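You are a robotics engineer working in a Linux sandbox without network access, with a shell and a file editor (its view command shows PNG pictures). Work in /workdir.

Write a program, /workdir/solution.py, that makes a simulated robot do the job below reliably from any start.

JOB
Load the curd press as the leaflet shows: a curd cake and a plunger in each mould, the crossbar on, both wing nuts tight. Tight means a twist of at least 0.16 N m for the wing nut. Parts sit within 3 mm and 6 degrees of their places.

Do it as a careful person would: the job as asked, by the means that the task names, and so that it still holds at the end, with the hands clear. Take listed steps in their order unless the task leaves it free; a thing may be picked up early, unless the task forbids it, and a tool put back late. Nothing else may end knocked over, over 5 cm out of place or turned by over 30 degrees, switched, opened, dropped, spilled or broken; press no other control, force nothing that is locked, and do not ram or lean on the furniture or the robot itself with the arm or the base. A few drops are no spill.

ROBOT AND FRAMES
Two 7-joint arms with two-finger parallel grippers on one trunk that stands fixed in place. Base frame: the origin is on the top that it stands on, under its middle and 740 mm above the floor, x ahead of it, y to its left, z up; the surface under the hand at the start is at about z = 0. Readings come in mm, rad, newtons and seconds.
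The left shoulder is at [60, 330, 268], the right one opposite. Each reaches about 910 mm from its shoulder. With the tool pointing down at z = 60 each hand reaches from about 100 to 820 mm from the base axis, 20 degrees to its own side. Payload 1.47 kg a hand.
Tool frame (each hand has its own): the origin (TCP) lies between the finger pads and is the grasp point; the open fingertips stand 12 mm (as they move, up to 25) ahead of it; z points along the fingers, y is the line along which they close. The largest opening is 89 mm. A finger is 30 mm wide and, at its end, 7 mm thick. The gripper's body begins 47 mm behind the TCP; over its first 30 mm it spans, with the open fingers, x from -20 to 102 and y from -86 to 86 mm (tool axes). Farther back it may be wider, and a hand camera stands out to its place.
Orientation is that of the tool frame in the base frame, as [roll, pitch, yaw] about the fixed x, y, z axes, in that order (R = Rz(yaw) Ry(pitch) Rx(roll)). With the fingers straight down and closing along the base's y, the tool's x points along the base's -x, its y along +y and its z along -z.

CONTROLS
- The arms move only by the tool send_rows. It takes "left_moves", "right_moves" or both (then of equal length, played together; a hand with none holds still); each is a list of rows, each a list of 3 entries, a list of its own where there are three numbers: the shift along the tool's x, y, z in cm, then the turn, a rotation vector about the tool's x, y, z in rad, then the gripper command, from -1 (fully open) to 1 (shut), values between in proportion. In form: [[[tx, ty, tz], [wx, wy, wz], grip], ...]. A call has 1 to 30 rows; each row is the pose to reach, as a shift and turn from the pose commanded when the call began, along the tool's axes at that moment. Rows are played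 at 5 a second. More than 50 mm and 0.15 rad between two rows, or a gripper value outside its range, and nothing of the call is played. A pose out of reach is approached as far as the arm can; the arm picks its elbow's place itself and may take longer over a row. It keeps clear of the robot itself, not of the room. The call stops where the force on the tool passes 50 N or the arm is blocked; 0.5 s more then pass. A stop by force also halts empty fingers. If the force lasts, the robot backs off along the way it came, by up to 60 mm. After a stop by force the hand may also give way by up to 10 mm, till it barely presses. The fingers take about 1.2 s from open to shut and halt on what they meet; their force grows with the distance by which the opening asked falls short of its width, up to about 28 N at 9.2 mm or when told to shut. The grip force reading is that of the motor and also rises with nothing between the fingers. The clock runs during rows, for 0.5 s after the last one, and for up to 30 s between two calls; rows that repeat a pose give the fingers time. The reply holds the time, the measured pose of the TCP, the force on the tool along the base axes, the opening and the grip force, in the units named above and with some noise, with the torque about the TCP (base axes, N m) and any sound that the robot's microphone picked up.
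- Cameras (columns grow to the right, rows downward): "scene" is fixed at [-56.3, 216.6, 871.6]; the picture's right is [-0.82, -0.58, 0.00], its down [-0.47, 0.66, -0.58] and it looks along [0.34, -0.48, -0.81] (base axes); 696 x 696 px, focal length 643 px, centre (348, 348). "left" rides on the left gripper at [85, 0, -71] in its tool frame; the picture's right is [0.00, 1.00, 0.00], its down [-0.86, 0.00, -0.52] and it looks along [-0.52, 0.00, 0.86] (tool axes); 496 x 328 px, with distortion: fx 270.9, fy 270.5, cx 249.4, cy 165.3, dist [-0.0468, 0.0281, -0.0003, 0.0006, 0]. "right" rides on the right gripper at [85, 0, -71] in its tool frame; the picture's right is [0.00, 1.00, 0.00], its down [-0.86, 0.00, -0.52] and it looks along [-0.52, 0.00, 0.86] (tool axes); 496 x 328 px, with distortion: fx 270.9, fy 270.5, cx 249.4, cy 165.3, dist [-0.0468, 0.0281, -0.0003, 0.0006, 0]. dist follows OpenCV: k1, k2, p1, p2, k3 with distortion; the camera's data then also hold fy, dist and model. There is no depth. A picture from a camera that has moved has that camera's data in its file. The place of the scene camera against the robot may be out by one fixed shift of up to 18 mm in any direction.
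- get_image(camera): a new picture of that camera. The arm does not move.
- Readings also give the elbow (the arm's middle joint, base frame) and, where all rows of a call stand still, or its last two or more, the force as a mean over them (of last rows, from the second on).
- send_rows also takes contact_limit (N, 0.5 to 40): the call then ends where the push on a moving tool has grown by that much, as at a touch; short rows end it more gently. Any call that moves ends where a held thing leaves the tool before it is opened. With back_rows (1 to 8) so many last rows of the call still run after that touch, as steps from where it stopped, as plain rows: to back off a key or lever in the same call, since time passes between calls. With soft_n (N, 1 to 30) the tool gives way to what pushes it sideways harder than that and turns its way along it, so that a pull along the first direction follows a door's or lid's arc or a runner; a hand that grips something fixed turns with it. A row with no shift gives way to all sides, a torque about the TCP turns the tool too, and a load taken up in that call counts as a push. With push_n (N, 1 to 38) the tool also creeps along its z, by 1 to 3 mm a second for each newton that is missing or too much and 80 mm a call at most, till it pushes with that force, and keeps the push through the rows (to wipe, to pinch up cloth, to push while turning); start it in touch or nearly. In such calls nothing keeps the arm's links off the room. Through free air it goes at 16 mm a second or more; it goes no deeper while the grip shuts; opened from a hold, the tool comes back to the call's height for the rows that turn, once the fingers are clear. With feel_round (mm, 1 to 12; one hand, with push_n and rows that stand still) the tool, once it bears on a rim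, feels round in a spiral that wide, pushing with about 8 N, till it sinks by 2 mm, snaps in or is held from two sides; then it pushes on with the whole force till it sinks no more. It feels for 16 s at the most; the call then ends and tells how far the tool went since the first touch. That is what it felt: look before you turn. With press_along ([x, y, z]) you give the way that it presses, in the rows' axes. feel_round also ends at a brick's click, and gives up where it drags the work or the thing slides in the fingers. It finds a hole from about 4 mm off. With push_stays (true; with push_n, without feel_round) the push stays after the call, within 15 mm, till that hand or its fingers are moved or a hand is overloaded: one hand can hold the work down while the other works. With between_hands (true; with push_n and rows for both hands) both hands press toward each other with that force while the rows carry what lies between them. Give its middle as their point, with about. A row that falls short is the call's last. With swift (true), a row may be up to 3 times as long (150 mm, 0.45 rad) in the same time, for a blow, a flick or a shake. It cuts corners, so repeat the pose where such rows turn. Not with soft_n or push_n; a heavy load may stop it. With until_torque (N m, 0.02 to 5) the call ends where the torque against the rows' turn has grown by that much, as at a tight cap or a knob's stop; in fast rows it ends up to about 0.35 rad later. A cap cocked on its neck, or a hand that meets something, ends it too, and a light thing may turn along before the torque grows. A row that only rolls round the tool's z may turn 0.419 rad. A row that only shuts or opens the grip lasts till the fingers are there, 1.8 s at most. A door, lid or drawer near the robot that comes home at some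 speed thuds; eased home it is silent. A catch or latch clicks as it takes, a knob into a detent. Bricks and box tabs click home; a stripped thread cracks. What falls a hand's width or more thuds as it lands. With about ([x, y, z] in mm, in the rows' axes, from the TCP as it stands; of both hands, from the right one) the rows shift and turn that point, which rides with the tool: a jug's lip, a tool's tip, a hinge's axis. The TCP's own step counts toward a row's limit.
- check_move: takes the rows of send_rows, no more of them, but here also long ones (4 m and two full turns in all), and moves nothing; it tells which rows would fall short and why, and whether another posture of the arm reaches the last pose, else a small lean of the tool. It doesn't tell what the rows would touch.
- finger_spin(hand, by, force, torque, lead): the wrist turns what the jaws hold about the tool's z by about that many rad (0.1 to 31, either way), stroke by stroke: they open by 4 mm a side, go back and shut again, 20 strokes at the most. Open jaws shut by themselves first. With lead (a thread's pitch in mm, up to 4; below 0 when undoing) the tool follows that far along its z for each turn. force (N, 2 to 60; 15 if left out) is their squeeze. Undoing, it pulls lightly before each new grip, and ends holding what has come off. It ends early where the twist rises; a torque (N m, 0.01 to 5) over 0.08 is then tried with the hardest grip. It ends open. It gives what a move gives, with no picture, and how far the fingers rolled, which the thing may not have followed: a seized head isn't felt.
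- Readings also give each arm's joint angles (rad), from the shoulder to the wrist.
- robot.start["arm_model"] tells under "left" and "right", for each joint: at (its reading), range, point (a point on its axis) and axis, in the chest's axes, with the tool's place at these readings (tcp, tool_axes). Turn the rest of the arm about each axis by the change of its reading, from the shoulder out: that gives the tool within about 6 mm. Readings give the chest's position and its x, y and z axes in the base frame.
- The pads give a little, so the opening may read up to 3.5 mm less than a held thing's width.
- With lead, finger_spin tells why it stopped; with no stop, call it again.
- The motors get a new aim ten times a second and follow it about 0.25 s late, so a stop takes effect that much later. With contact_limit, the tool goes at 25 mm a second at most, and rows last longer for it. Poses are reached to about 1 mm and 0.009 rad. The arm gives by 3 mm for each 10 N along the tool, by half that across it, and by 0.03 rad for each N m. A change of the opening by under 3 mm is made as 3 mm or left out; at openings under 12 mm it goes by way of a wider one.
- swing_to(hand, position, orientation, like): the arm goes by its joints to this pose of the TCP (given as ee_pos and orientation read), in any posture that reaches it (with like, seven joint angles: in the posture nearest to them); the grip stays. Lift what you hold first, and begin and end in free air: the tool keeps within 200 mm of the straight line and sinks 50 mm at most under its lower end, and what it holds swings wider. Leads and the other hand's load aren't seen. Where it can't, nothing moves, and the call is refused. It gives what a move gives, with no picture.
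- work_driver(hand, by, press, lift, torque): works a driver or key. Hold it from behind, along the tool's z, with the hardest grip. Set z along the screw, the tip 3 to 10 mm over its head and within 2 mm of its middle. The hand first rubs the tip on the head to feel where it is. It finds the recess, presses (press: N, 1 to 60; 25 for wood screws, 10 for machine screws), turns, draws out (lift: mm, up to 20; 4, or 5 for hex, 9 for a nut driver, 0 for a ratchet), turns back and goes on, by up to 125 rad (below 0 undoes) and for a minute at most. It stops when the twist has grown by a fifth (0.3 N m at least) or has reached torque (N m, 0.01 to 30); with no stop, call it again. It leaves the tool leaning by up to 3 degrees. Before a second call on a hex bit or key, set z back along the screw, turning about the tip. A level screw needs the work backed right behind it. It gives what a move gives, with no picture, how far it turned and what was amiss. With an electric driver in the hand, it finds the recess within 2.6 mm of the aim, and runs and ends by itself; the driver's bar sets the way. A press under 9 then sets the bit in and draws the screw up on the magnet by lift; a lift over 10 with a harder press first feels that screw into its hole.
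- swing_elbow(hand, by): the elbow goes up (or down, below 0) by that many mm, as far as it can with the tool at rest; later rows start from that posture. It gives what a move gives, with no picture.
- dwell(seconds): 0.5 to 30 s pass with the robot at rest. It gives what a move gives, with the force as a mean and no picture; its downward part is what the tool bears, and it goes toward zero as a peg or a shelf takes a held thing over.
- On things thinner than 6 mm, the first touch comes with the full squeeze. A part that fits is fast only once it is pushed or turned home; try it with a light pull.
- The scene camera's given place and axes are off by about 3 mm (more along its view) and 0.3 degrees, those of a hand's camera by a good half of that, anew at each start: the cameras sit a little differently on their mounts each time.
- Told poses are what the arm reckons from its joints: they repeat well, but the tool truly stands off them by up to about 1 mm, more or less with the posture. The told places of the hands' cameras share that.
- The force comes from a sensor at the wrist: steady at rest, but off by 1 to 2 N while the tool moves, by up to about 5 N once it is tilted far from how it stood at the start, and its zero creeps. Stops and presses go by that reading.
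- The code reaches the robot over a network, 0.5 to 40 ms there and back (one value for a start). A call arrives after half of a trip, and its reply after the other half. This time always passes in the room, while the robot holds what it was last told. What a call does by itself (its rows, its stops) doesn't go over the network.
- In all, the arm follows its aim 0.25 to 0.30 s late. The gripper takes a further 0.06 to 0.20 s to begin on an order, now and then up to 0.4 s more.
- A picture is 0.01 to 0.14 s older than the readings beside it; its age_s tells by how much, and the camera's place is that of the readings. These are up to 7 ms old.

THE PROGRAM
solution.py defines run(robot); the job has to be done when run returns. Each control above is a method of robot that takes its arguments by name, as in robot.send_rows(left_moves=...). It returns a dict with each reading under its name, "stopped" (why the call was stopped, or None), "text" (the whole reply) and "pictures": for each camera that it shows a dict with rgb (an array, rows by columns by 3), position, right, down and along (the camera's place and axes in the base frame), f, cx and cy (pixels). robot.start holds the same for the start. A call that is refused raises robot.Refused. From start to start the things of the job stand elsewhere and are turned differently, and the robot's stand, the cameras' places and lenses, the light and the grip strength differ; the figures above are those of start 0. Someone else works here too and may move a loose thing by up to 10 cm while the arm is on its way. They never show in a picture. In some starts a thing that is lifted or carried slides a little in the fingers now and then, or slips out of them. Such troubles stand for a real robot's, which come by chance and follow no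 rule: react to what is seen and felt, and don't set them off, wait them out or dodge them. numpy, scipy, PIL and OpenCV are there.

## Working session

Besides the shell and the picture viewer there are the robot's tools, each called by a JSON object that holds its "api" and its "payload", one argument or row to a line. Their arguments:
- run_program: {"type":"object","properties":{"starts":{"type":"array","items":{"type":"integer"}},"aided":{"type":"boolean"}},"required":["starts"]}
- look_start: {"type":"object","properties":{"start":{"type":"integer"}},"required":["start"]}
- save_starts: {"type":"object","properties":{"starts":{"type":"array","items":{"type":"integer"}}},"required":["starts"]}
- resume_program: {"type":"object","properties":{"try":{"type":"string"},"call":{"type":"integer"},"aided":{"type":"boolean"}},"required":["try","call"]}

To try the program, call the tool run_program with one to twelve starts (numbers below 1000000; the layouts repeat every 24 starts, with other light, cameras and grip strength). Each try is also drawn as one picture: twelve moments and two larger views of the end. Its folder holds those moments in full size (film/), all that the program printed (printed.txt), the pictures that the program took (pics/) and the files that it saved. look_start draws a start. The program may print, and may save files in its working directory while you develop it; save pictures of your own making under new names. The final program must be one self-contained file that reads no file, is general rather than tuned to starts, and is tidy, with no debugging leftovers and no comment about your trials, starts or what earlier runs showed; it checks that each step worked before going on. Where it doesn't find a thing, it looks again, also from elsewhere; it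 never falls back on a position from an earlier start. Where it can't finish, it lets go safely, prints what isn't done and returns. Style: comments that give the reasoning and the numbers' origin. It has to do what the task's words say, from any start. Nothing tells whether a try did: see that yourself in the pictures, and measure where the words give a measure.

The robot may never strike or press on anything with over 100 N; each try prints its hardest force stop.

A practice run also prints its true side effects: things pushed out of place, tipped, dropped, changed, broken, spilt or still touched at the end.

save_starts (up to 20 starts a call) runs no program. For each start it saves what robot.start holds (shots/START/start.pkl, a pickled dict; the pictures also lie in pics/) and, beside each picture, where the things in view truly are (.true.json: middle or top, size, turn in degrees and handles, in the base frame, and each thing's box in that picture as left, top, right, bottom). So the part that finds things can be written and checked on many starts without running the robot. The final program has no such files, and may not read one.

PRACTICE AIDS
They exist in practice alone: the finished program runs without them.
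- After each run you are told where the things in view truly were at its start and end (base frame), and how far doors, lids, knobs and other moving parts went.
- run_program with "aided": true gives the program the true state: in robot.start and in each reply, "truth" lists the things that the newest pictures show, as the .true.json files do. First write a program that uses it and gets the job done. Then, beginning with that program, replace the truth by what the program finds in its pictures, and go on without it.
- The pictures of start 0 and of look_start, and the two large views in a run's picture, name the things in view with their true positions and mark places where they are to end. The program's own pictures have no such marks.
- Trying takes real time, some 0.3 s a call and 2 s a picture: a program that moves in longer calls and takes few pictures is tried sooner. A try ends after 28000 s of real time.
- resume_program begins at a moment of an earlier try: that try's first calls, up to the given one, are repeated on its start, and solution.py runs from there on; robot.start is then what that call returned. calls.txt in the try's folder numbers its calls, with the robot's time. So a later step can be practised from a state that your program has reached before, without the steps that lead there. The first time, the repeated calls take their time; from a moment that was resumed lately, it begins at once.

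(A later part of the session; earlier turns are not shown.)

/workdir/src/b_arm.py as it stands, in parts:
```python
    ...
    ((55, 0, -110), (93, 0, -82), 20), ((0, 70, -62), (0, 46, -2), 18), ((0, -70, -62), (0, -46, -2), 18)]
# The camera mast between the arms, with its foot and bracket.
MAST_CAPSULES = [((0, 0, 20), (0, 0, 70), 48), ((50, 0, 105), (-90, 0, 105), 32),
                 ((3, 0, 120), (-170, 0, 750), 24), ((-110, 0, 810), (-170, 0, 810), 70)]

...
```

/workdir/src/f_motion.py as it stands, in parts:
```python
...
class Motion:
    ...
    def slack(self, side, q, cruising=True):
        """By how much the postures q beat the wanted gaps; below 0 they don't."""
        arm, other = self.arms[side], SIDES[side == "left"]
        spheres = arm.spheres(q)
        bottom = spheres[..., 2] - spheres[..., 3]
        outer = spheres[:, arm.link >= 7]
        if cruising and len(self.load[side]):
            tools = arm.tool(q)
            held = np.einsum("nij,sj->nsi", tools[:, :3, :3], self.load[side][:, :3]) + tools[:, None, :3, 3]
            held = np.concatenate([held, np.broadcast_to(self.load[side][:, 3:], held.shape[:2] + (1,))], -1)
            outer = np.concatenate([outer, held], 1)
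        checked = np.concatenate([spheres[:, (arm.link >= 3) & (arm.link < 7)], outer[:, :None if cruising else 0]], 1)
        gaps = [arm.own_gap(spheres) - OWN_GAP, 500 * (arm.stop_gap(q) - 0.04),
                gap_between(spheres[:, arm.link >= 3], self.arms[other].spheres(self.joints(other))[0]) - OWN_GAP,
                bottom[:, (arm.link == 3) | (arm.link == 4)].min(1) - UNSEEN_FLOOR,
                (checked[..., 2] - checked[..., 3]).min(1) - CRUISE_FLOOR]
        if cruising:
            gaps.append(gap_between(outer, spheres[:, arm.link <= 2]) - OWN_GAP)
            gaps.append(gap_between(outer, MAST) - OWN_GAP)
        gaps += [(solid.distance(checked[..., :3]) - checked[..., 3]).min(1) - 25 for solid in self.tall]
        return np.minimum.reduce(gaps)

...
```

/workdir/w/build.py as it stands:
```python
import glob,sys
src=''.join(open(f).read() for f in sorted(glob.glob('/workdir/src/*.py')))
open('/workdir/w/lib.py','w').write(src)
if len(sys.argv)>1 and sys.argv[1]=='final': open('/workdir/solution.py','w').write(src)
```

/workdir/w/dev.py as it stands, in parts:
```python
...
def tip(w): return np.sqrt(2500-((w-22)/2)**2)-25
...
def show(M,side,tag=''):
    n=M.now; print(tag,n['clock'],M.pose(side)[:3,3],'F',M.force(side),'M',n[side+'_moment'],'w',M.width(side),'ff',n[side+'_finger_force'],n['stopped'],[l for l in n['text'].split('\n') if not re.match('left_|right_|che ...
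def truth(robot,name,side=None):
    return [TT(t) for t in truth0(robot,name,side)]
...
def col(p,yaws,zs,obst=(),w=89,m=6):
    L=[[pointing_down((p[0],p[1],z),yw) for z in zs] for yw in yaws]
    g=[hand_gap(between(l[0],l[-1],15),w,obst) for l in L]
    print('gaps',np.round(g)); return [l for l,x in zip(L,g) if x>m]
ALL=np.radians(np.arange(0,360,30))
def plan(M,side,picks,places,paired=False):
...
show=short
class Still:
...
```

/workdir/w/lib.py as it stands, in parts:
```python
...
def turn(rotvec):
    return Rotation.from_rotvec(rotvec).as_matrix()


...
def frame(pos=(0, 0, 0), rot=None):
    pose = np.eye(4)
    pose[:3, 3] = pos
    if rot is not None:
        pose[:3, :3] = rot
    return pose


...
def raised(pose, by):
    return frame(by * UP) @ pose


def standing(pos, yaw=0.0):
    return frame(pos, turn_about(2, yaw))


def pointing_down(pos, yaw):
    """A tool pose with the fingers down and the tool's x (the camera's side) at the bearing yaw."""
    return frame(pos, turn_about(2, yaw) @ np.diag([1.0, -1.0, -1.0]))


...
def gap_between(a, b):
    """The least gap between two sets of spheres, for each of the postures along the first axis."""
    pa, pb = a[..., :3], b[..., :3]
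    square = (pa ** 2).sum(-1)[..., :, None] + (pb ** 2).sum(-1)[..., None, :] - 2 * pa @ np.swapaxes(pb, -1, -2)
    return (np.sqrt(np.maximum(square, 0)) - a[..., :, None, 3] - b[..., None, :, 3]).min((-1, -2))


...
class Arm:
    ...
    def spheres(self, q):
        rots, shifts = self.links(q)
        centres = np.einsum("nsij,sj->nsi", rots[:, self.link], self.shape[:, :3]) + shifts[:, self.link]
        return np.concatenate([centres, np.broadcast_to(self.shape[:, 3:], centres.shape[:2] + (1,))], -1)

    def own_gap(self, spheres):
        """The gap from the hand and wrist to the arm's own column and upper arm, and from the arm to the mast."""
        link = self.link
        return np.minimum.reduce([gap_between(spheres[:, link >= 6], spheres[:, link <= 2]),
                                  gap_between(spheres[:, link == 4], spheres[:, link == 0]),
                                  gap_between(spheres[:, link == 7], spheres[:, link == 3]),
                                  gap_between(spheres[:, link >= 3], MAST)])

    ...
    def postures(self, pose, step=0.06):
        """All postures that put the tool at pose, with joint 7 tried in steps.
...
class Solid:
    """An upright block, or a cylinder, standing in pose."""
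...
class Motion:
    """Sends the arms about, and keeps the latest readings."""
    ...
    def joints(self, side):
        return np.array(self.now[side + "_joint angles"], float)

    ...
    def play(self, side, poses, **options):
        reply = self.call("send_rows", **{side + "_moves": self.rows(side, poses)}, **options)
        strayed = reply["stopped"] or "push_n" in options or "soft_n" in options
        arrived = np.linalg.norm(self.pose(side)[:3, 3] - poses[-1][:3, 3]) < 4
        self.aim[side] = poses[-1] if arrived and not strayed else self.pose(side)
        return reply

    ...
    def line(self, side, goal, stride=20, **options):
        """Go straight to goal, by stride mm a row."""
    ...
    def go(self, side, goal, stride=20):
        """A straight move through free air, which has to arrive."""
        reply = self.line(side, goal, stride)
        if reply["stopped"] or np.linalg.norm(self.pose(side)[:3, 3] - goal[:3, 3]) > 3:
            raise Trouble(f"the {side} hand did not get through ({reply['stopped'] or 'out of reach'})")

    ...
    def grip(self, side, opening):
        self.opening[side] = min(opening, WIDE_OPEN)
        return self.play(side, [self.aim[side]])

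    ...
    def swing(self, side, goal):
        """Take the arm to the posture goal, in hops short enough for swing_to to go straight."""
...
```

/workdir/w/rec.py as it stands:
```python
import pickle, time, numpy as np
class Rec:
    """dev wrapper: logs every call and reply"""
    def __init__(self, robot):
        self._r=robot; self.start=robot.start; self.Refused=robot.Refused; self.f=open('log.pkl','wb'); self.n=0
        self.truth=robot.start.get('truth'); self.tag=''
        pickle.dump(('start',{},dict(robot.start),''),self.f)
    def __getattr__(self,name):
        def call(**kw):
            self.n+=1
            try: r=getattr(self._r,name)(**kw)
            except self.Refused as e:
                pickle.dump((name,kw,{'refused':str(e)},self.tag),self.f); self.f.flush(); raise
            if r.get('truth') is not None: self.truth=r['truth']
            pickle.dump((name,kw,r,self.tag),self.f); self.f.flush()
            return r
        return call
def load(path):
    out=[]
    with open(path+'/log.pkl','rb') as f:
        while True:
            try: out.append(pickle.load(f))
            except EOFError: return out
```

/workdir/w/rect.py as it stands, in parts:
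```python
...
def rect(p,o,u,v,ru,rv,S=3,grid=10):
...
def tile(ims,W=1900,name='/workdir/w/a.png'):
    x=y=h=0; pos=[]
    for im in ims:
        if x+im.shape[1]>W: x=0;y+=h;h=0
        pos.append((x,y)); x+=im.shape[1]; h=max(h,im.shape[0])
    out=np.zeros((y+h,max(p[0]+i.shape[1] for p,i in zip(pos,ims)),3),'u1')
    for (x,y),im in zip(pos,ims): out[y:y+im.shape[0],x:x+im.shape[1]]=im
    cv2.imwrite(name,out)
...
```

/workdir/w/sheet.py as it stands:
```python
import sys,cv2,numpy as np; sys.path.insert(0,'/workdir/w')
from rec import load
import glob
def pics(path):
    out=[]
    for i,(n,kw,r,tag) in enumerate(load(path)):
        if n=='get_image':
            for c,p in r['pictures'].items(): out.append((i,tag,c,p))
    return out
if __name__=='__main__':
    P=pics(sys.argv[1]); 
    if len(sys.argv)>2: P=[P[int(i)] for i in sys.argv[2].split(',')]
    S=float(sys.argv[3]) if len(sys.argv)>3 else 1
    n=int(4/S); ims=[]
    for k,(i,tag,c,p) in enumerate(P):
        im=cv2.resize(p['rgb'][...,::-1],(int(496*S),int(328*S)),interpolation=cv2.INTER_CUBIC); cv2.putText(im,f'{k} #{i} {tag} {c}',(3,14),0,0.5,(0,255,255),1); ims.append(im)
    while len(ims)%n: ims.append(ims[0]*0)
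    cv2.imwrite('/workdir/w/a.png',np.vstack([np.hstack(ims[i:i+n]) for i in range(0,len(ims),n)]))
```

```bash
cd /workdir; tail -3 runs/016_start1/calls.txt | cut -c1-200;  head -3 runs/016_start1/calls.txt | cut -c1-200
```

```text
145 212.4 s send_rows
146 212.4 s get_image
147 213.3 s send_rows
1 1.2 s send_rows
2 2.1 s send_rows
3 4.9 s swing_to
```

```bash
cd /workdir; cat > w/t2.py <<'E'
from rect import *
P=[p[3] for p in pics('runs/017_start1')]
X,Y,Z=np.eye(3)
ims=[cv2.resize(p['rgb'][...,::-1],None,fx=0.95,fy=0.95) for p in P]
for p in P: print(p['position'],p['along'])
for p in P[1:]:
    ims.append(rect(p,0*Z,X,-Z,(-120,140),(-220,10),2,20))
tile(ims)
E
cd w; sed -i "s#runs/017#/workdir/runs/017#" t2.py; python3 t2.py
```

```text
[189.9 145.8 315.6] [ 0.0015 -0.5132 -0.8583]
[129.9  30.1 299.3] [ 0.0029 -0.2355 -0.9719]
[129.8  30.6 299.8] [ 0.2435  0.0057 -0.9699]
[130.2  30.8 299.6] [ 0.0015  0.2474 -0.9689]
```

View /workdir/w/a.png

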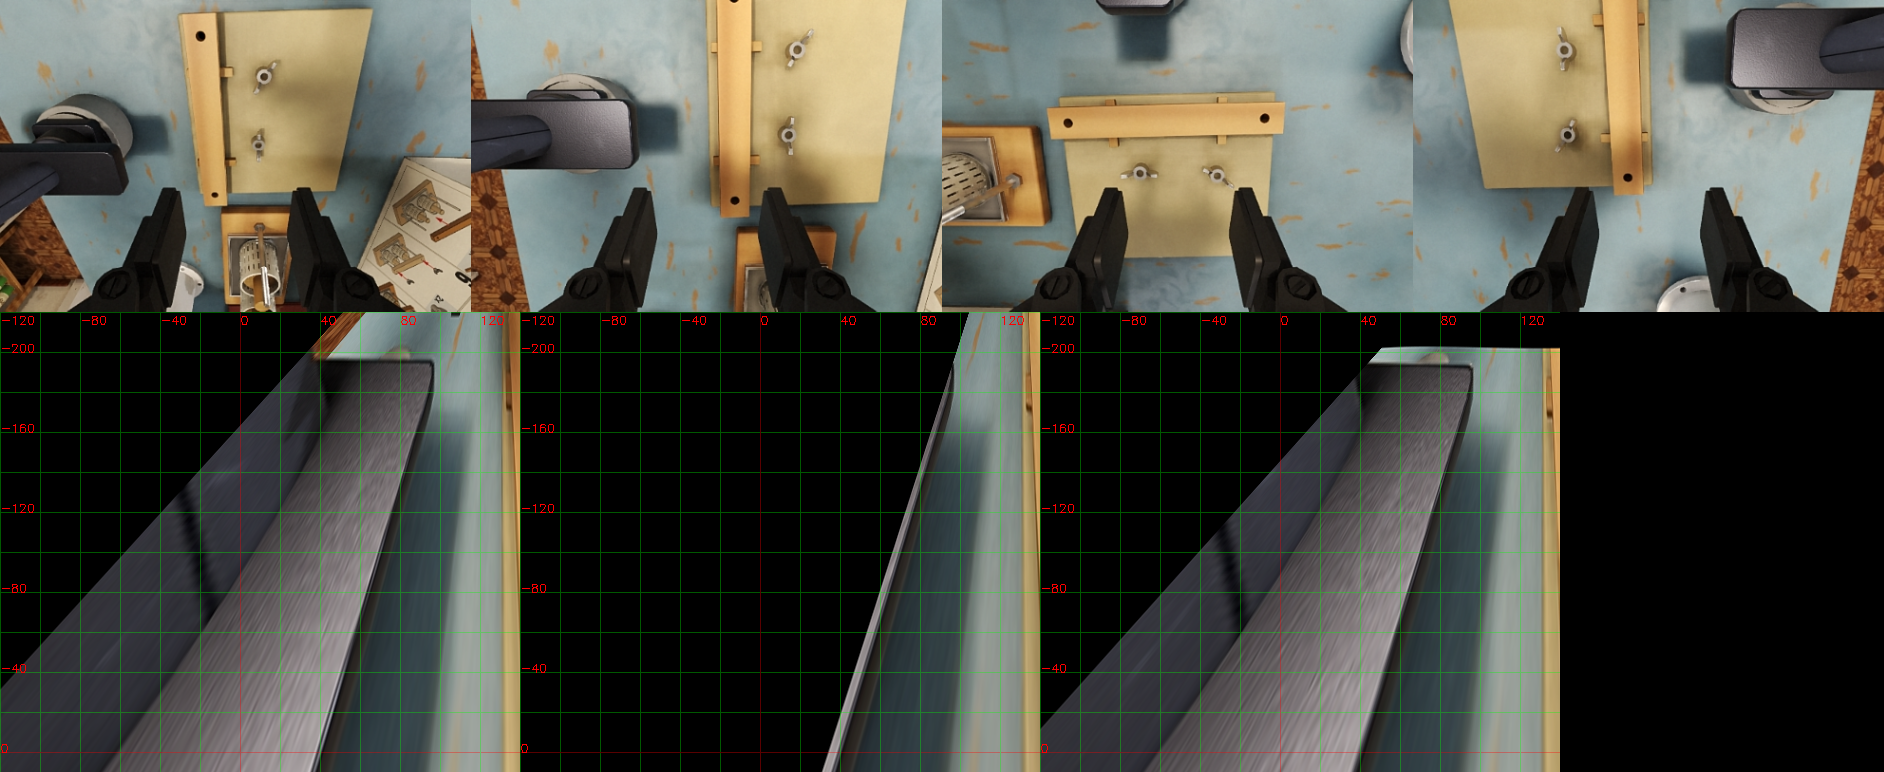

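```bash
cd /workdir/w; cat > t2.py <<'E'
from rect import *
P=[p[3] for p in pics('/workdir/runs/017_start1')]
X,Y,Z=np.eye(3)
ims=[]
for z in (85,105,125):
  for i in (0,1,3):
    ims.append(rect(P[i],z*Z,X,-Y,(-20,130),(-70,70),1.4,20))
tile(ims)
E
python3 t2.py
```

```text
(no output)
```

View /workdir/w/a.png

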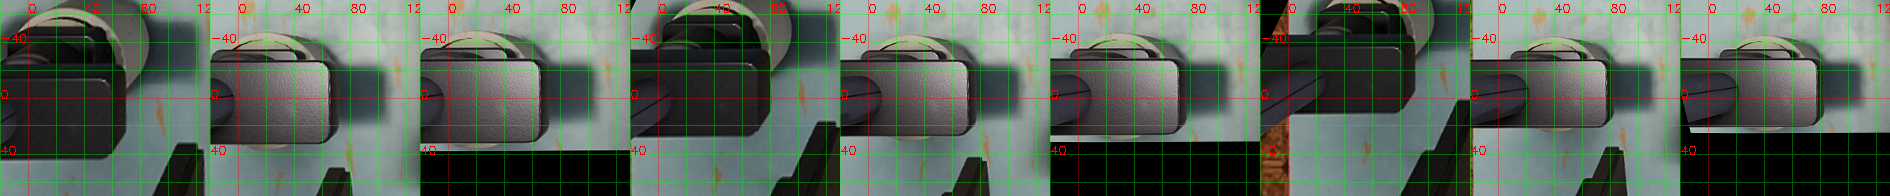

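```bash
cd /workdir; python3 - <<'E'
p='src/b_arm.py'; t=open(p).read()
t=t.replace('''# The camera mast between the arms, with its foot and bracket.
MAST_CAPSULES = [((0, 0, 20), (0, 0, 70), 48), ((50, 0, 105), (-90, 0, 105), 32),
                 ((3, 0, 120), (-170, 0, 750), 24), ((-110, 0, 810), (-170, 0, 810), 70)]''','''# The camera mast between the arms: foot, pole and head.
MAST_CAPSULES = [((0, 0, 20), (0, 0, 50), 42), ((3, 0, 120), (-170, 0, 750), 24), ((-110, 0, 810), (-170, 0, 810), 70)]''')
open(p,'w').write(t)
E
python3 w/build.py
cat > solution.py <<'E'
import sys; sys.path.insert(0,'/workdir/w')
from dev import *
def run(robot):
    robot=Rec(robot); M=Motion(robot); side='right'; robot.tag='bar'
    M.tall=[Solid(standing((516,-255,0),np.radians(-92)),210,96,0,265)]
    B=standing((225,-255,0),-np.pi/2); by=-np.pi/2
    bar=standing((157,17,18),np.radians(-89)); M.grip(side,52)
    G=[pointing_down((s*30,0,-3+tip(32)),0 if s>0 else np.pi) for s in (-1,)]
    picks=[[raised(bar@g,h) for h in np.linspace(205,0,5)] for g in G]
    places=[[raised(B@standing((0,0,120),f)@g,h) for h in np.linspace(105,0,5)] for f in (0,np.pi) for g in G]
    qa,pa,qb,pb=plan(M,side,picks,places)
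    M.swing(side,qa); robot.get_image(camera=side); M.go(side,raised(pa[-1],70)); robot.get_image(camera=side); M.line(side,pa[-1],4,contact_limit=5); M.grip(side,0); show(M,side,'grip')
    robot.get_image(camera=side)
    M.line(side,raised(pa[-1],30),6); M.line(side,pa[0],20); show(M,side,'lift');  print(truth(robot,'bar',side))
    M.load[side]=np.array([[x-30,0,13,20.] for x in range(-105,106,30)]); M.swing(side,qb); robot.get_image(camera=side)
    M.go(side,raised(pb[-1],34)); show(M,side,'above'); print(truth(robot,'bar',side),'calls',robot.n)
    # how far off may it be?
    for dx,dy in ((2.5,0),(0,2.5),(1.5,0),(0,1.5),(0,0)):
        o=frame((dx,dy,0)); M.go(side,o@raised(pb[-1],34))
        M.line(side,o@raised(pb[-1],22),1.5,contact_limit=4); show(M,side,f'try {dx} {dy}'); print(truth(robot,'bar',side),truth(robot,'base'))
        if dx or dy: M.go(side,raised(M.aim[side],12),4)
    M.line(side,raised(pb[-1],-4),2,contact_limit=5); show(M,side,'in'); print(truth(robot,'bar',side))
    M.grip(side,52); M.load[side]=np.zeros((0,4)); M.go(side,pb[0]); print(truth(robot,'bar',side)); print('calls',robot.n)
E
```

```text
(no output)
```

{"api": "resume_program", "payload": {
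  "try": "016_start1",
  "call": 146,
  "aided": true
}}

```text
start 1: the program crashed; ended at 213 s after 1 calls; force stops 0; side effects: none; picture: runs/018_start1/film.png
truly, at the start (base frame, mm): curd press base middle [225.0, -255.0, 75.0], turned -90.0 degrees; slotted curd mould middle [218.0, -450.0, 41.0], turned 0.0 degrees; curd cake middle [332.0, -84.0, 31.0], turned 167.0 degrees; wooden plunger middle [218.0, -548.0, 36.0], turned 0.0 degrees; slotted curd mould middle [321.0, -429.0, 41.0], turned -97.0 degrees; curd cake middle [295.0, 68.0, 31.0], turned 48.0 degrees; wooden plunger middle [312.0, -548.0, 36.0], turned 0.0 degrees; press crossbar middle [157.0, 17.0, 27.0], turned -89.0 degrees; wing nut middle [221.0, 74.0, 21.0], turned -122.0 degrees; wing nut middle [218.0, -13.0, 21.0], turned -89.0 degrees; curd press leaflet middle [516.0, -255.0, 133.0], turned -92.0 degrees; cream dairy board middle [233.0, 19.0, 9.0], turned -179.0 degrees; red painted board middle [265.0, -500.0, 5.0], turned 0.0 degrees
truly, at the end (base frame, mm): curd press base middle [225.0, -255.0, 75.0], turned -90.0 degrees; slotted curd mould middle [225.0, -298.0, 57.0], turned 120.0 degrees; wooden plunger middle [226.0, -298.0, 94.0], turned 60.0 degrees; slotted curd mould middle [224.0, -212.0, 57.0], turned -38.0 degrees; wooden plunger middle [225.0, -212.0, 94.0], turned 54.0 degrees; press crossbar middle [157.0, 17.0, 27.0], turned -89.0 degrees; wing nut middle [221.0, 74.0, 21.0], turned -122.0 degrees; wing nut middle [218.0, -13.0, 21.0], turned -89.0 degrees; curd press leaflet middle [516.0, -255.0, 133.0], turned -92.0 degrees; noodle machine crank middle [324.0, 544.0, 187.0], turned to 0.0 degrees (shut 0.0,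 open 360.0); cream dairy board middle [233.0, 19.0, 9.0], turned -179.0 degrees; red painted board middle [265.0, -500.0, 5.0], turned 0.0 degrees; noodle tray middle [310.0, 600.0, 113.0], turned 0.0 degrees
truly, parts that move: noodle machine crank turns from 0 (shut) to 360 (open) degrees: 0 at the start, 0 to 0 on the way, 0 at the end
Traceback (most recent call last):
  File "solution.py", line 11, in run
    qa,pa,qb,pb=plan(M,side,picks,places)
                ~~~~^^^^^^^^^^^^^^^^^^^^^
  File "/workdir/w/dev.py", line 64, in plan
    print('plan',best[0],best[1],best[3]); return best[1:]
                 ~~~~^^^
TypeError: 'NoneType' object is not subscriptable
```

```bash
cd /workdir; cut -c1-200 runs/018_start1/printed.txt | head -12; python3 w/sheet.py runs/018_start1
```

```text
Traceback (most recent call last):
  File "solution.py", line 11, in run
    qa,pa,qb,pb=plan(M,side,picks,places)
                ~~~~^^^^^^^^^^^^^^^^^^^^^
  File "/workdir/w/dev.py", line 64, in plan
    print('plan',best[0],best[1],best[3]); return best[1:]
                 ~~~~^^^
TypeError: 'NoneType' object is not subscriptableTraceback (most recent call last):
  File "/workdir/w/sheet.py", line 18, in <module>
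    cv2.imwrite('/workdir/w/a.png',np.vstack([np.hstack(ims[i:i+n]) for i in range(0,len(ims),n)]))
                                   ~~~~~~~~~^^^^^^^^^^^^^^^^^^^^^^^^^^^^^^^^^^^^^^^^^^^^^^^^^^^^^^
    return _nx.concatenate(arrs, 0, dtype=dtype, casting=casting)
           ~~~~~~~~~~~~~~~^^^^^^^^^^^^^^^^^^^^^^^^^^^^^^^^^^^^^^^
ValueError: need at least one array to concatenate
```

View /workdir/w/a.png

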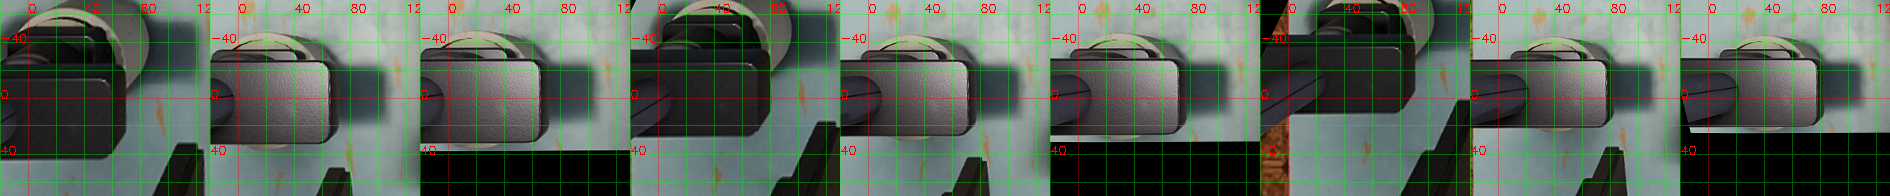

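```bash
cd /workdir; python3 - <<'E'
import sys; sys.path.insert(0,'/workdir/w')
from dev import *
M=Motion(Still('runs/016_start1')); side='right'; arm=M.arms[side]
B=standing((225,-255,0),-np.pi/2);bar=standing((157,17,18),np.radians(-89))
g=pointing_down((-30,0,-3+tip(32)),np.pi)
q=arm.postures(bar@g,.3); S=arm.spheres(q); b=S[...,2]-S[...,3]
for i in range(len(q)): print(q[i],arm.own_gap(S[i:i+1]).round(),[round(b[i,arm.link==k].min()) for k in range(3,8)],gap_between(S[i:i+1,arm.link>=3],M.arms['left'].spheres(M.joints('left'))[0]).round())
E
```

```text
[ 0.68  0.66  0.88  2.01  2.43 -0.81 -2.75] [50.] [380, 331, 254, 163, 24] [63.]
[ 0.45  0.93  1.25  2.07  2.06 -1.04 -2.45] [50.] [342, 309, 252, 163, 24] [63.]
[ 2.28  1.36 -1.52  2.11 -1.73 -1.42  1.75] [-23.] [257, 264, 248, 163, 24] [116.]
[ 2.1   0.78 -1.09  2.04 -2.23 -0.91  2.05] [48.] [364, 321, 253, 163, 24] [96.]
[ 1.85  0.6  -0.72  1.99 -2.58 -0.77  2.35] [50.] [387, 335, 254, 163, 24] [73.]
[ 1.56  0.52 -0.32  1.96 -2.9  -0.71  2.65] [50.] [396, 340, 255, 163, 24] [56.]
[-2.46 -0.66 -2.26  2.01  2.43 -0.81 -2.75] [50.] [380, 331, 254, 163, 24] [63.]
[-2.69 -0.93 -1.9   2.07  2.06 -1.04 -2.45] [50.] [342, 309, 252, 163, 24] [63.]
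[-0.86 -1.36  1.62  2.11 -1.73 -1.42  1.75] [-23.] [257, 264, 248, 163, 24] [116.]
[-1.05 -0.78  2.05  2.04 -2.23 -0.91  2.05] [48.] [364, 321, 253, 163, 24] [96.]
[-1.3  -0.6   2.42  1.99 -2.58 -0.77  2.35] [50.] [387, 335, 254, 163, 24] [73.]
[-1.59 -0.52  2.82  1.96 -2.9  -0.71  2.65] [50.] [396, 340, 255, 163, 24] [56.]
[ 2.74  0.63 -1.36  2.47  0.96  0.78 -0.95] [34.] [383, 333, 254, 163, 24] [134.]
[ 2.52  0.3  -1.14  2.52  0.53  0.56 -0.65] [50.] [413, 351, 255, 163, 24] [134.]
[ 1.79  0.12 -0.46  2.54  0.12  0.49 -0.35] [50.] [420, 355, 256, 163, 24] [134.]
[ 0.4   0.18  0.88  2.54 -0.29  0.51 -0.05] [50.] [419, 354, 256, 163, 24] [134.]
[ 0.01  0.41  1.25  2.5  -0.71  0.63  0.25] [50.] [405, 346, 255, 163, 24] [134.]
[-0.15  0.91  1.45  2.44 -1.18  1.01  0.55] [50.] [345, 311, 252, 163, 24] [134.]
[-0.4  -0.63  1.78  2.47  0.96  0.78 -0.95] [34.] [383, 333, 254, 163, 24] [134.]
[-0.62 -0.3   2.    2.52  0.53  0.56 -0.65] [50.] [413, 351, 255, 163, 24] [134.]
[-1.35 -0.12  2.68  2.54  0.12  0.49 -0.35] [50.] [420, 355, 256, 163, 24] [134.]
[-2.74 -0.18 -2.26  2.54 -0.29  0.51 -0.05] [50.] [419, 354, 256, 163, 24] [134.]
[ 2.99 -0.91 -1.69  2.44 -1.18  1.01  0.55] [50.] [345, 311, 252, 163, 24] [134.]
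```

```bash
cd /workdir; sed -i 's/.min(1) - CRUISE_FLOOR\]/.min(1) - CRUISE_FLOOR + (0 if cruising else 30)]/' src/f_motion.py; python3 w/build.py
```

```text
(no output)
```

{"api": "resume_program", "payload": {
  "try": "016_start1",
  "call": 146,
  "aided": true
}}

```text
start 1: the program ran to its end; ended at 262 s after 43 calls; force stops 0; side effects: none; picture: runs/019_start1/film.png
truly, at the start (base frame, mm): curd press base middle [225.0, -255.0, 75.0], turned -90.0 degrees; slotted curd mould middle [218.0, -450.0, 41.0], turned 0.0 degrees; curd cake middle [332.0, -84.0, 31.0], turned 167.0 degrees; wooden plunger middle [218.0, -548.0, 36.0], turned 0.0 degrees; slotted curd mould middle [321.0, -429.0, 41.0], turned -97.0 degrees; curd cake middle [295.0, 68.0, 31.0], turned 48.0 degrees; wooden plunger middle [312.0, -548.0, 36.0], turned 0.0 degrees; press crossbar middle [157.0, 17.0, 27.0], turned -89.0 degrees; wing nut middle [221.0, 74.0, 21.0], turned -122.0 degrees; wing nut middle [218.0, -13.0, 21.0], turned -89.0 degrees; curd press leaflet middle [516.0, -255.0, 133.0], turned -92.0 degrees; cream dairy board middle [233.0, 19.0, 9.0], turned -179.0 degrees; red painted board middle [265.0, -500.0, 5.0], turned 0.0 degrees
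truly, at the end (base frame, mm): curd press base middle [225.0, -255.0, 75.0], turned -90.0 degrees; slotted curd mould middle [225.0, -298.0, 57.0], turned 120.0 degrees; wooden plunger middle [226.0, -298.0, 94.0], turned 60.0 degrees; slotted curd mould middle [224.0, -212.0, 57.0], turned -38.0 degrees; wooden plunger middle [225.0, -212.0, 94.0], turned 54.0 degrees; press crossbar middle [225.0, -254.0, 129.0], turned -90.0 degrees; wing nut middle [221.0, 74.0, 21.0], turned -122.0 degrees; wing nut middle [218.0, -13.0, 21.0], turned -89.0 degrees; curd press leaflet middle [516.0, -255.0, 133.0], turned -92.0 degrees; noodle machine crank middle [324.0, 544.0, 187.0], turned to 0.0 degrees (shut 0.0, open 360.0); cream dairy board middle [233.0, 19.0, 9.0], turned -179.0 degrees; red painted board middle [265.0, -500.0, 5.0], turned 0.0 degrees; noodle tray middle [310.0, 600.0, 113.0], turned 0.0 degrees
truly, parts that move: noodle machine crank turns from 0 (shut) to 360 (open) degrees: 0 at the start, 0 to 0 on the way, 0 at the end
.75 -2.61 -1.31  2.36] [ 2.42  0.77 -2.41  2.45 -2.64 -1.34  1.3 ]
grip 230.6 [156.4  46.6  39.6] F [-0.5 -1.2  1.2] M [0.19, -0.08, 0.01] w 32.0 ff 27.9 []
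lift 234.5 [156.3  46.7 245.4] F [-0.5 -0.5 -1.1] M [0.1, -0.07, 0.0] w 32.0 ff 27.5 []
[crossbar[157.0, 17.0, 233.0]y-89.0t0z[224.0, 242.0]]
above 237.9 [ 225.  -225.2  175.5] F [-0.1 -0.4 -0.6] M [0.08, -0.02, 0.01] w 32.0 ff 27.9 []
[crossbar[225.0, -255.0, 159.0]y-90.0t3z[144.0, 175.0]] calls 19
try 2.5 0 240.6 [ 227.3 -224.6  169.5] F [-0.4 -0.4 -0.1] M [0.12, -0.02, 0.0] w 32.0 ff 28.0 ["stopped in row 7 (right hand): the force on the tool changed by as much as was asked; the commanded pose now lies on the row's line, as far along as the tool got"]
[crossbar[227.0, -255.0, 153.0]y-91.0t3z[137.0, 169.0]] [base[225.0, -255.0, 75.0]y-90.0t0z[0.0, 150.0]]
try 0 2.5 244.2 [ 224.7 -223.3  172.8] F [-0.3 -1.9  1. ] M [0.21, -0.01, 0.01] w 32.0 ff 27.7 ["stopped in row 5 (right hand): the force on the tool changed by as much as was asked; the commanded pose now lies on the row's line, as far along as the tool got"]
[crossbar[225.0, -253.0, 159.0]y-90.0t0z[150.0, 168.0]] [base[225.0, -255.0, 75.0]y-90.0t0z[0.0, 150.0]]
try 1.5 0 247.8 [ 226.7 -224.7  173. ] F [-0.4  0.2  1.2] M [-0.15, -0.02, -0.02] w 32.0 ff 28.2 ["stopped in row 5 (right hand): the force on the tool changed by as much as was asked; the commanded pose now lies on the row's line, as far along as the tool got"]
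[crossbar[227.0, -254.0, 159.0]y-90.0t0z[150.0, 168.0]] [base[225.0, -255.0, 75.0]y-90.0t0z[0.0, 150.0]]
try 0 1.5 251.2 [ 225.2 -224.   172.3] F [-0.1 -1.3  0. ] M [-0.01, -0.02, 0.01] w 32.0 ff 28.1 ["stopped in row 5 (right hand): the force on the tool changed by as much as was asked; the commanded pose now lies on the row's line, as far along as the tool got"]
[crossbar[225.0, -254.0, 158.0]y-90.0t0z[149.0, 167.0]] [base[225.0, -255.0, 75.0]y-90.0t0z[0.0, 150.0]]
try 0 0 255.6 [ 225.1 -224.5  163.5] F [ 0.  -0.7 -0.7] M [0.13, 0.01, 0.01] w 32.0 ff 28.1 []
[crossbar[225.0, -254.0, 150.0]y-90.0t0z[140.0, 159.0]] [base[225.0, -255.0, 75.0]y-90.0t0z[0.0, 150.0]]
in 258.9 [ 225.1 -224.4  142.2] F [-0.3 -0.6  0. ] M [0.06, -0.08, 0.03] w 32.0 ff 28.4 ["stopped in row 14 (right hand): the force on the tool changed by as much as was asked; the commanded pose now lies on the row's line, as far along as the tool got"]
[crossbar[225.0, -254.0, 128.0]y-90.0t0z[119.0, 137.0]]
[crossbar[225.0, -254.0, 129.0]y-90.0t0z[119.0, 138.0]]
calls 43
```

```bash
cd /workdir; tail -1 runs/019_start1/calls.txt; cat > solution.py <<'E'
import sys; sys.path.insert(0,'/workdir/w')
from dev import *
def roll(p,a): return p@frame(rot=turn([0,0,a]))
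def run(robot):
    robot=Rec(robot); M=Motion(robot); side='right'; robot.tag='nut'
    M.tall=[Solid(standing((516,-255,0),np.radians(-92)),210,96,0,265)]
    B=standing((225,-255,0),-np.pi/2); by=-np.pi/2
    for (x,y,yw),py,mode in (((218,-13,-89),-155,'tips'),((221,74,-122),-355,'faces')):
        M.grip(side,60 if mode=='tips' else 30); yw=np.radians(yw)+(np.pi/2 if mode=='tips' else 0)
        w=42 if mode=='tips' else 3; h=(6 if mode=='tips' else 12)+tip(w)
        picks=col((x,y),[yw,yw+np.pi],np.linspace(245,10+h,5))
        places=col((225,py),ALL,np.linspace(245,150+h,3))
        qa,pa,qb,pb=plan(M,side,picks,places)
        M.swing(side,qa); M.go(side,raised(pa[-1],50)); robot.get_image(camera=side); M.line(side,pa[-1],4,contact_limit=5); robot.get_image(camera=side); M.grip(side,0); show(M,side,'grip')
        robot.get_image(camera=side)
        M.line(side,raised(pa[-1],30),6); M.line(side,pa[0],20); show(M,side,'lift');  print(truth(robot,'nut',side))
        M.swing(side,qb); M.go(side,raised(pb[-1],25)); robot.get_image(camera=side); M.go(side,raised(pb[-1],4),5); show(M,side,'above'); print(truth(robot,'nut',side),'calls',robot.n)
        M.line(side,raised(pb[-1],-8),1.0,contact_limit=3); show(M,side,'on'); print(truth(robot,'nut',side),'calls',robot.n)
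        print(M.now["right joints allow a turn about the tool's z of"])
        p=M.aim[side]
        M.play(side,[roll(p,a) for a in np.linspace(0.2,2.0,10)],push_n=3); show(M,side,'turned'); print(truth(robot,'nut',side),'calls',robot.n)
        M.grip(side,60); M.go(side,raised(M.aim[side],40)); print(truth(robot,'nut',side),'calls',robot.n); M.go(side,raised(M.aim[side],40))
E
```

```text
189 261.8 s get_image
```

{"api": "resume_program", "payload": {
  "try": "019_start1",
  "call": 189,
  "aided": true
}}

```text
start 1: the program ran to its end; ended at 322 s after 51 calls; force stops 0; side effects: none; picture: runs/020_start1/film.png
truly, at the start (base frame, mm): curd press base middle [225.0, -255.0, 75.0], turned -90.0 degrees; slotted curd mould middle [218.0, -450.0, 41.0], turned 0.0 degrees; curd cake middle [332.0, -84.0, 31.0], turned 167.0 degrees; wooden plunger middle [218.0, -548.0, 36.0], turned 0.0 degrees; slotted curd mould middle [321.0, -429.0, 41.0], turned -97.0 degrees; curd cake middle [295.0, 68.0, 31.0], turned 48.0 degrees; wooden plunger middle [312.0, -548.0, 36.0], turned 0.0 degrees; press crossbar middle [157.0, 17.0, 27.0], turned -89.0 degrees; wing nut middle [221.0, 74.0, 21.0], turned -122.0 degrees; wing nut middle [218.0, -13.0, 21.0], turned -89.0 degrees; curd press leaflet middle [516.0, -255.0, 133.0], turned -92.0 degrees; cream dairy board middle [233.0, 19.0, 9.0], turned -179.0 degrees; red painted board middle [265.0, -500.0, 5.0], turned 0.0 degrees
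truly, at the end (base frame, mm): curd press base middle [225.0, -255.0, 75.0], turned -90.0 degrees; slotted curd mould middle [225.0, -298.0, 57.0], turned 120.0 degrees; wooden plunger middle [226.0, -298.0, 94.0], turned 60.0 degrees; slotted curd mould middle [224.0, -212.0, 57.0], turned -38.0 degrees; curd cake middle [222.0, -213.0, 47.0], turned 45.0 degrees; wooden plunger middle [225.0, -212.0, 94.0], turned 54.0 degrees; press crossbar middle [225.0, -254.0, 129.0], turned -90.0 degrees; wing nut middle [225.0, -355.0, 156.0], turned 5.0 degrees; wing nut middle [225.0, -155.0, 156.0], turned 126.0 degrees; red painted board middle [265.0, -500.0, 5.0], turned 0.0 degrees; noodle machine crank middle [324.0, 544.0, 187.0], turned to 0.0 degrees (shut 0.0, open 360.0); curd press leaflet middle [516.0, -255.0, 133.0], turned -92.0 degrees; noodle tray middle [310.0, 600.0, 113.0], turned 0.0 degrees
truly, parts that move: noodle machine crank turns from 0 (shut) to 360 (open) degrees: 0 at the start, 0 to 0 on the way, 0 at the end
[217.9 -13.1  40. ] F [-0.1 -0.6  0.2] M [0.08, -0.01, 0.02] w 41.6 ff 27.1 []
lift 276.2 [218.2 -13.5 245. ] F [-0.3 -1.  -0.3] M [0.14, -0.06, 0.01] w 41.6 ff 26.9 []
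[nut[221.0, 74.0, 21.0]y-122.0t0z[10.0, 31.0], nut[218.0, -13.0, 226.0]y-89.0t0z[215.0, 236.0]]
above 280.3 [ 225.2 -154.9  183.9] F [-0.4 -0.5 -0.2] M [0.07, -0.06, 0.02] w 41.6 ff 27.1 []
[nut[221.0, 74.0, 21.0]y-122.0t0z[10.0, 31.0], nut[225.0, -155.0, 164.0]y-119.0t0z[154.0, 175.0]] calls 16
on 283.0 [ 225.1 -155.1  175.6] F [-0.1 -0.2 -0.7] M [0.06, -0.01, 0.02] w 41.6 ff 26.9 ["stopped in row 11 (right hand): the force on the tool changed by as much as was asked; the commanded pose now lies on the row's line, as far along as the tool got"]
[nut[221.0, 74.0, 21.0]y-122.0t0z[10.0, 31.0], nut[225.0, -155.0, 156.0]y-119.0t0z[145.0, 166.0]] calls 18
[1.571, -4.014]
turned 285.6 [ 224.6 -155.1  174.9] F [-1.  -1.   3.1] M [0.01, -0.02, 0.04] w 41.9 ff 27.1 []
[nut[221.0, 74.0, 21.0]y-122.0t0z[10.0, 31.0], nut[225.0, -155.0, 156.0]y126.0t0z[145.0, 166.0]] calls 20
[nut[221.0, 74.0, 21.0]y-122.0t0z[10.0, 31.0], nut[225.0, -155.0, 156.0]y126.0t0z[145.0, 166.0]] calls 23
gaps [inf inf]
gaps [inf inf inf inf inf inf inf inf inf inf inf inf]
plan 2.630635697390927 [ 1.86  0.57 -1.04  1.51 -2.64 -1.35 -0.24] [ 1.83  0.8  -2.53  2.53 -2.71 -1.33  0.08]
grip 302.8 [221.1  73.8  46.1] F [-0.4 -0.7  0.4] M [0.09, -0.06, 0.01] w 4.0 ff 26.4 []
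lift 306.7 [221.4  73.7 245.6] F [-0.6 -0.5 -0.4] M [0.08, -0.09, 0.0] w 4.0 ff 25.8 []
[nut[221.0, 73.0, 220.0]y-122.0t0z[210.0, 231.0], nut[225.0, -155.0, 156.0]y126.0t0z[145.0, 166.0]]
above 312.5 [ 225.  -355.1  189.6] F [-0.3 -0.5 -0.2] M [0.08, -0.03, 0.01] w 4.0 ff 25.4 []
[nut[225.0, -355.0, 164.0]y120.0t0z[153.0, 175.0], nut[225.0, -155.0, 156.0]y126.0t0z[145.0, 166.0]] calls 43
on 315.2 [ 224.8 -355.3  181.6] F [ 0.  -1.8  0.4] M [0.1, -0.02, 0.01] w 4.0 ff 25.4 ["stopped in row 11 (right hand): the force on the tool changed by as much as was asked; the commanded pose now lies on the row's line, as far along as the tool got"]
[nut[225.0, -355.0, 156.0]y120.0t0z[145.0, 166.0], nut[225.0, -155.0, 156.0]y126.0t0z[145.0, 166.0]] calls 45
[3.665, -0.349]
turned 317.8 [ 224.5 -354.9  181.1] F [-4.4 -2.1  4.1] M [0.06, 0.03, 0.05] w 4.0 ff 26.2 []
[nut[225.0, -355.0, 156.0]y5.0t0z[145.0, 166.0], nut[225.0, -155.0, 156.0]y126.0t0z[145.0, 166.0]] calls 47
[nut[225.0, -355.0, 156.0]y5.0t0z[145.0, 166.0], nut[225.0, -155.0, 156.0]y126.0t0z[145.0, 166.0]] calls 50
```

```bash
cd /workdir; cut -c1-250 runs/020_start1/printed.txt | head -12; python3 w/sheet.py runs/020_start1
```

```text
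gaps [inf inf]
gaps [inf inf inf inf inf inf inf inf inf inf inf inf]
plan 1.1897789866001762 [ 2.28  0.57 -1.62  1.91 -2.55 -1.32  0.46] [ 2.44  0.76 -2.2   2.34 -2.53 -1.36  0.46]
grip 272.3 [217.9 -13.1  40. ] F [-0.1 -0.6  0.2] M [0.08, -0.01, 0.02] w 41.6 ff 27.1 []
lift 276.2 [218.2 -13.5 245. ] F [-0.3 -1.  -0.3] M [0.14, -0.06, 0.01] w 41.6 ff 26.9 []
[nut[221.0, 74.0, 21.0]y-122.0t0z[10.0, 31.0], nut[218.0, -13.0, 226.0]y-89.0t0z[215.0, 236.0]]
above 280.3 [ 225.2 -154.9  183.9] F [-0.4 -0.5 -0.2] M [0.07, -0.06, 0.02] w 41.6 ff 27.1 []
[nut[221.0, 74.0, 21.0]y-122.0t0z[10.0, 31.0], nut[225.0, -155.0, 164.0]y-119.0t0z[154.0, 175.0]] calls 16
on 283.0 [ 225.1 -155.1  175.6] F [-0.1 -0.2 -0.7] M [0.06, -0.01, 0.02] w 41.6 ff 26.9 ["stopped in row 11 (right hand): the force on the tool changed by as much as was asked; the commanded pose now lies on the row's line, as far along as the tool g
[nut[221.0, 74.0, 21.0]y-122.0t0z[10.0, 31.0], nut[225.0, -155.0, 156.0]y-119.0t0z[145.0, 166.0]] calls 18
[1.571, -4.014]
turned 285.6 [ 224.6 -155.1  174.9] F [-1.  -1.   3.1] M [0.01, -0.02, 0.04] w 41.9 ff 27.1 []
```

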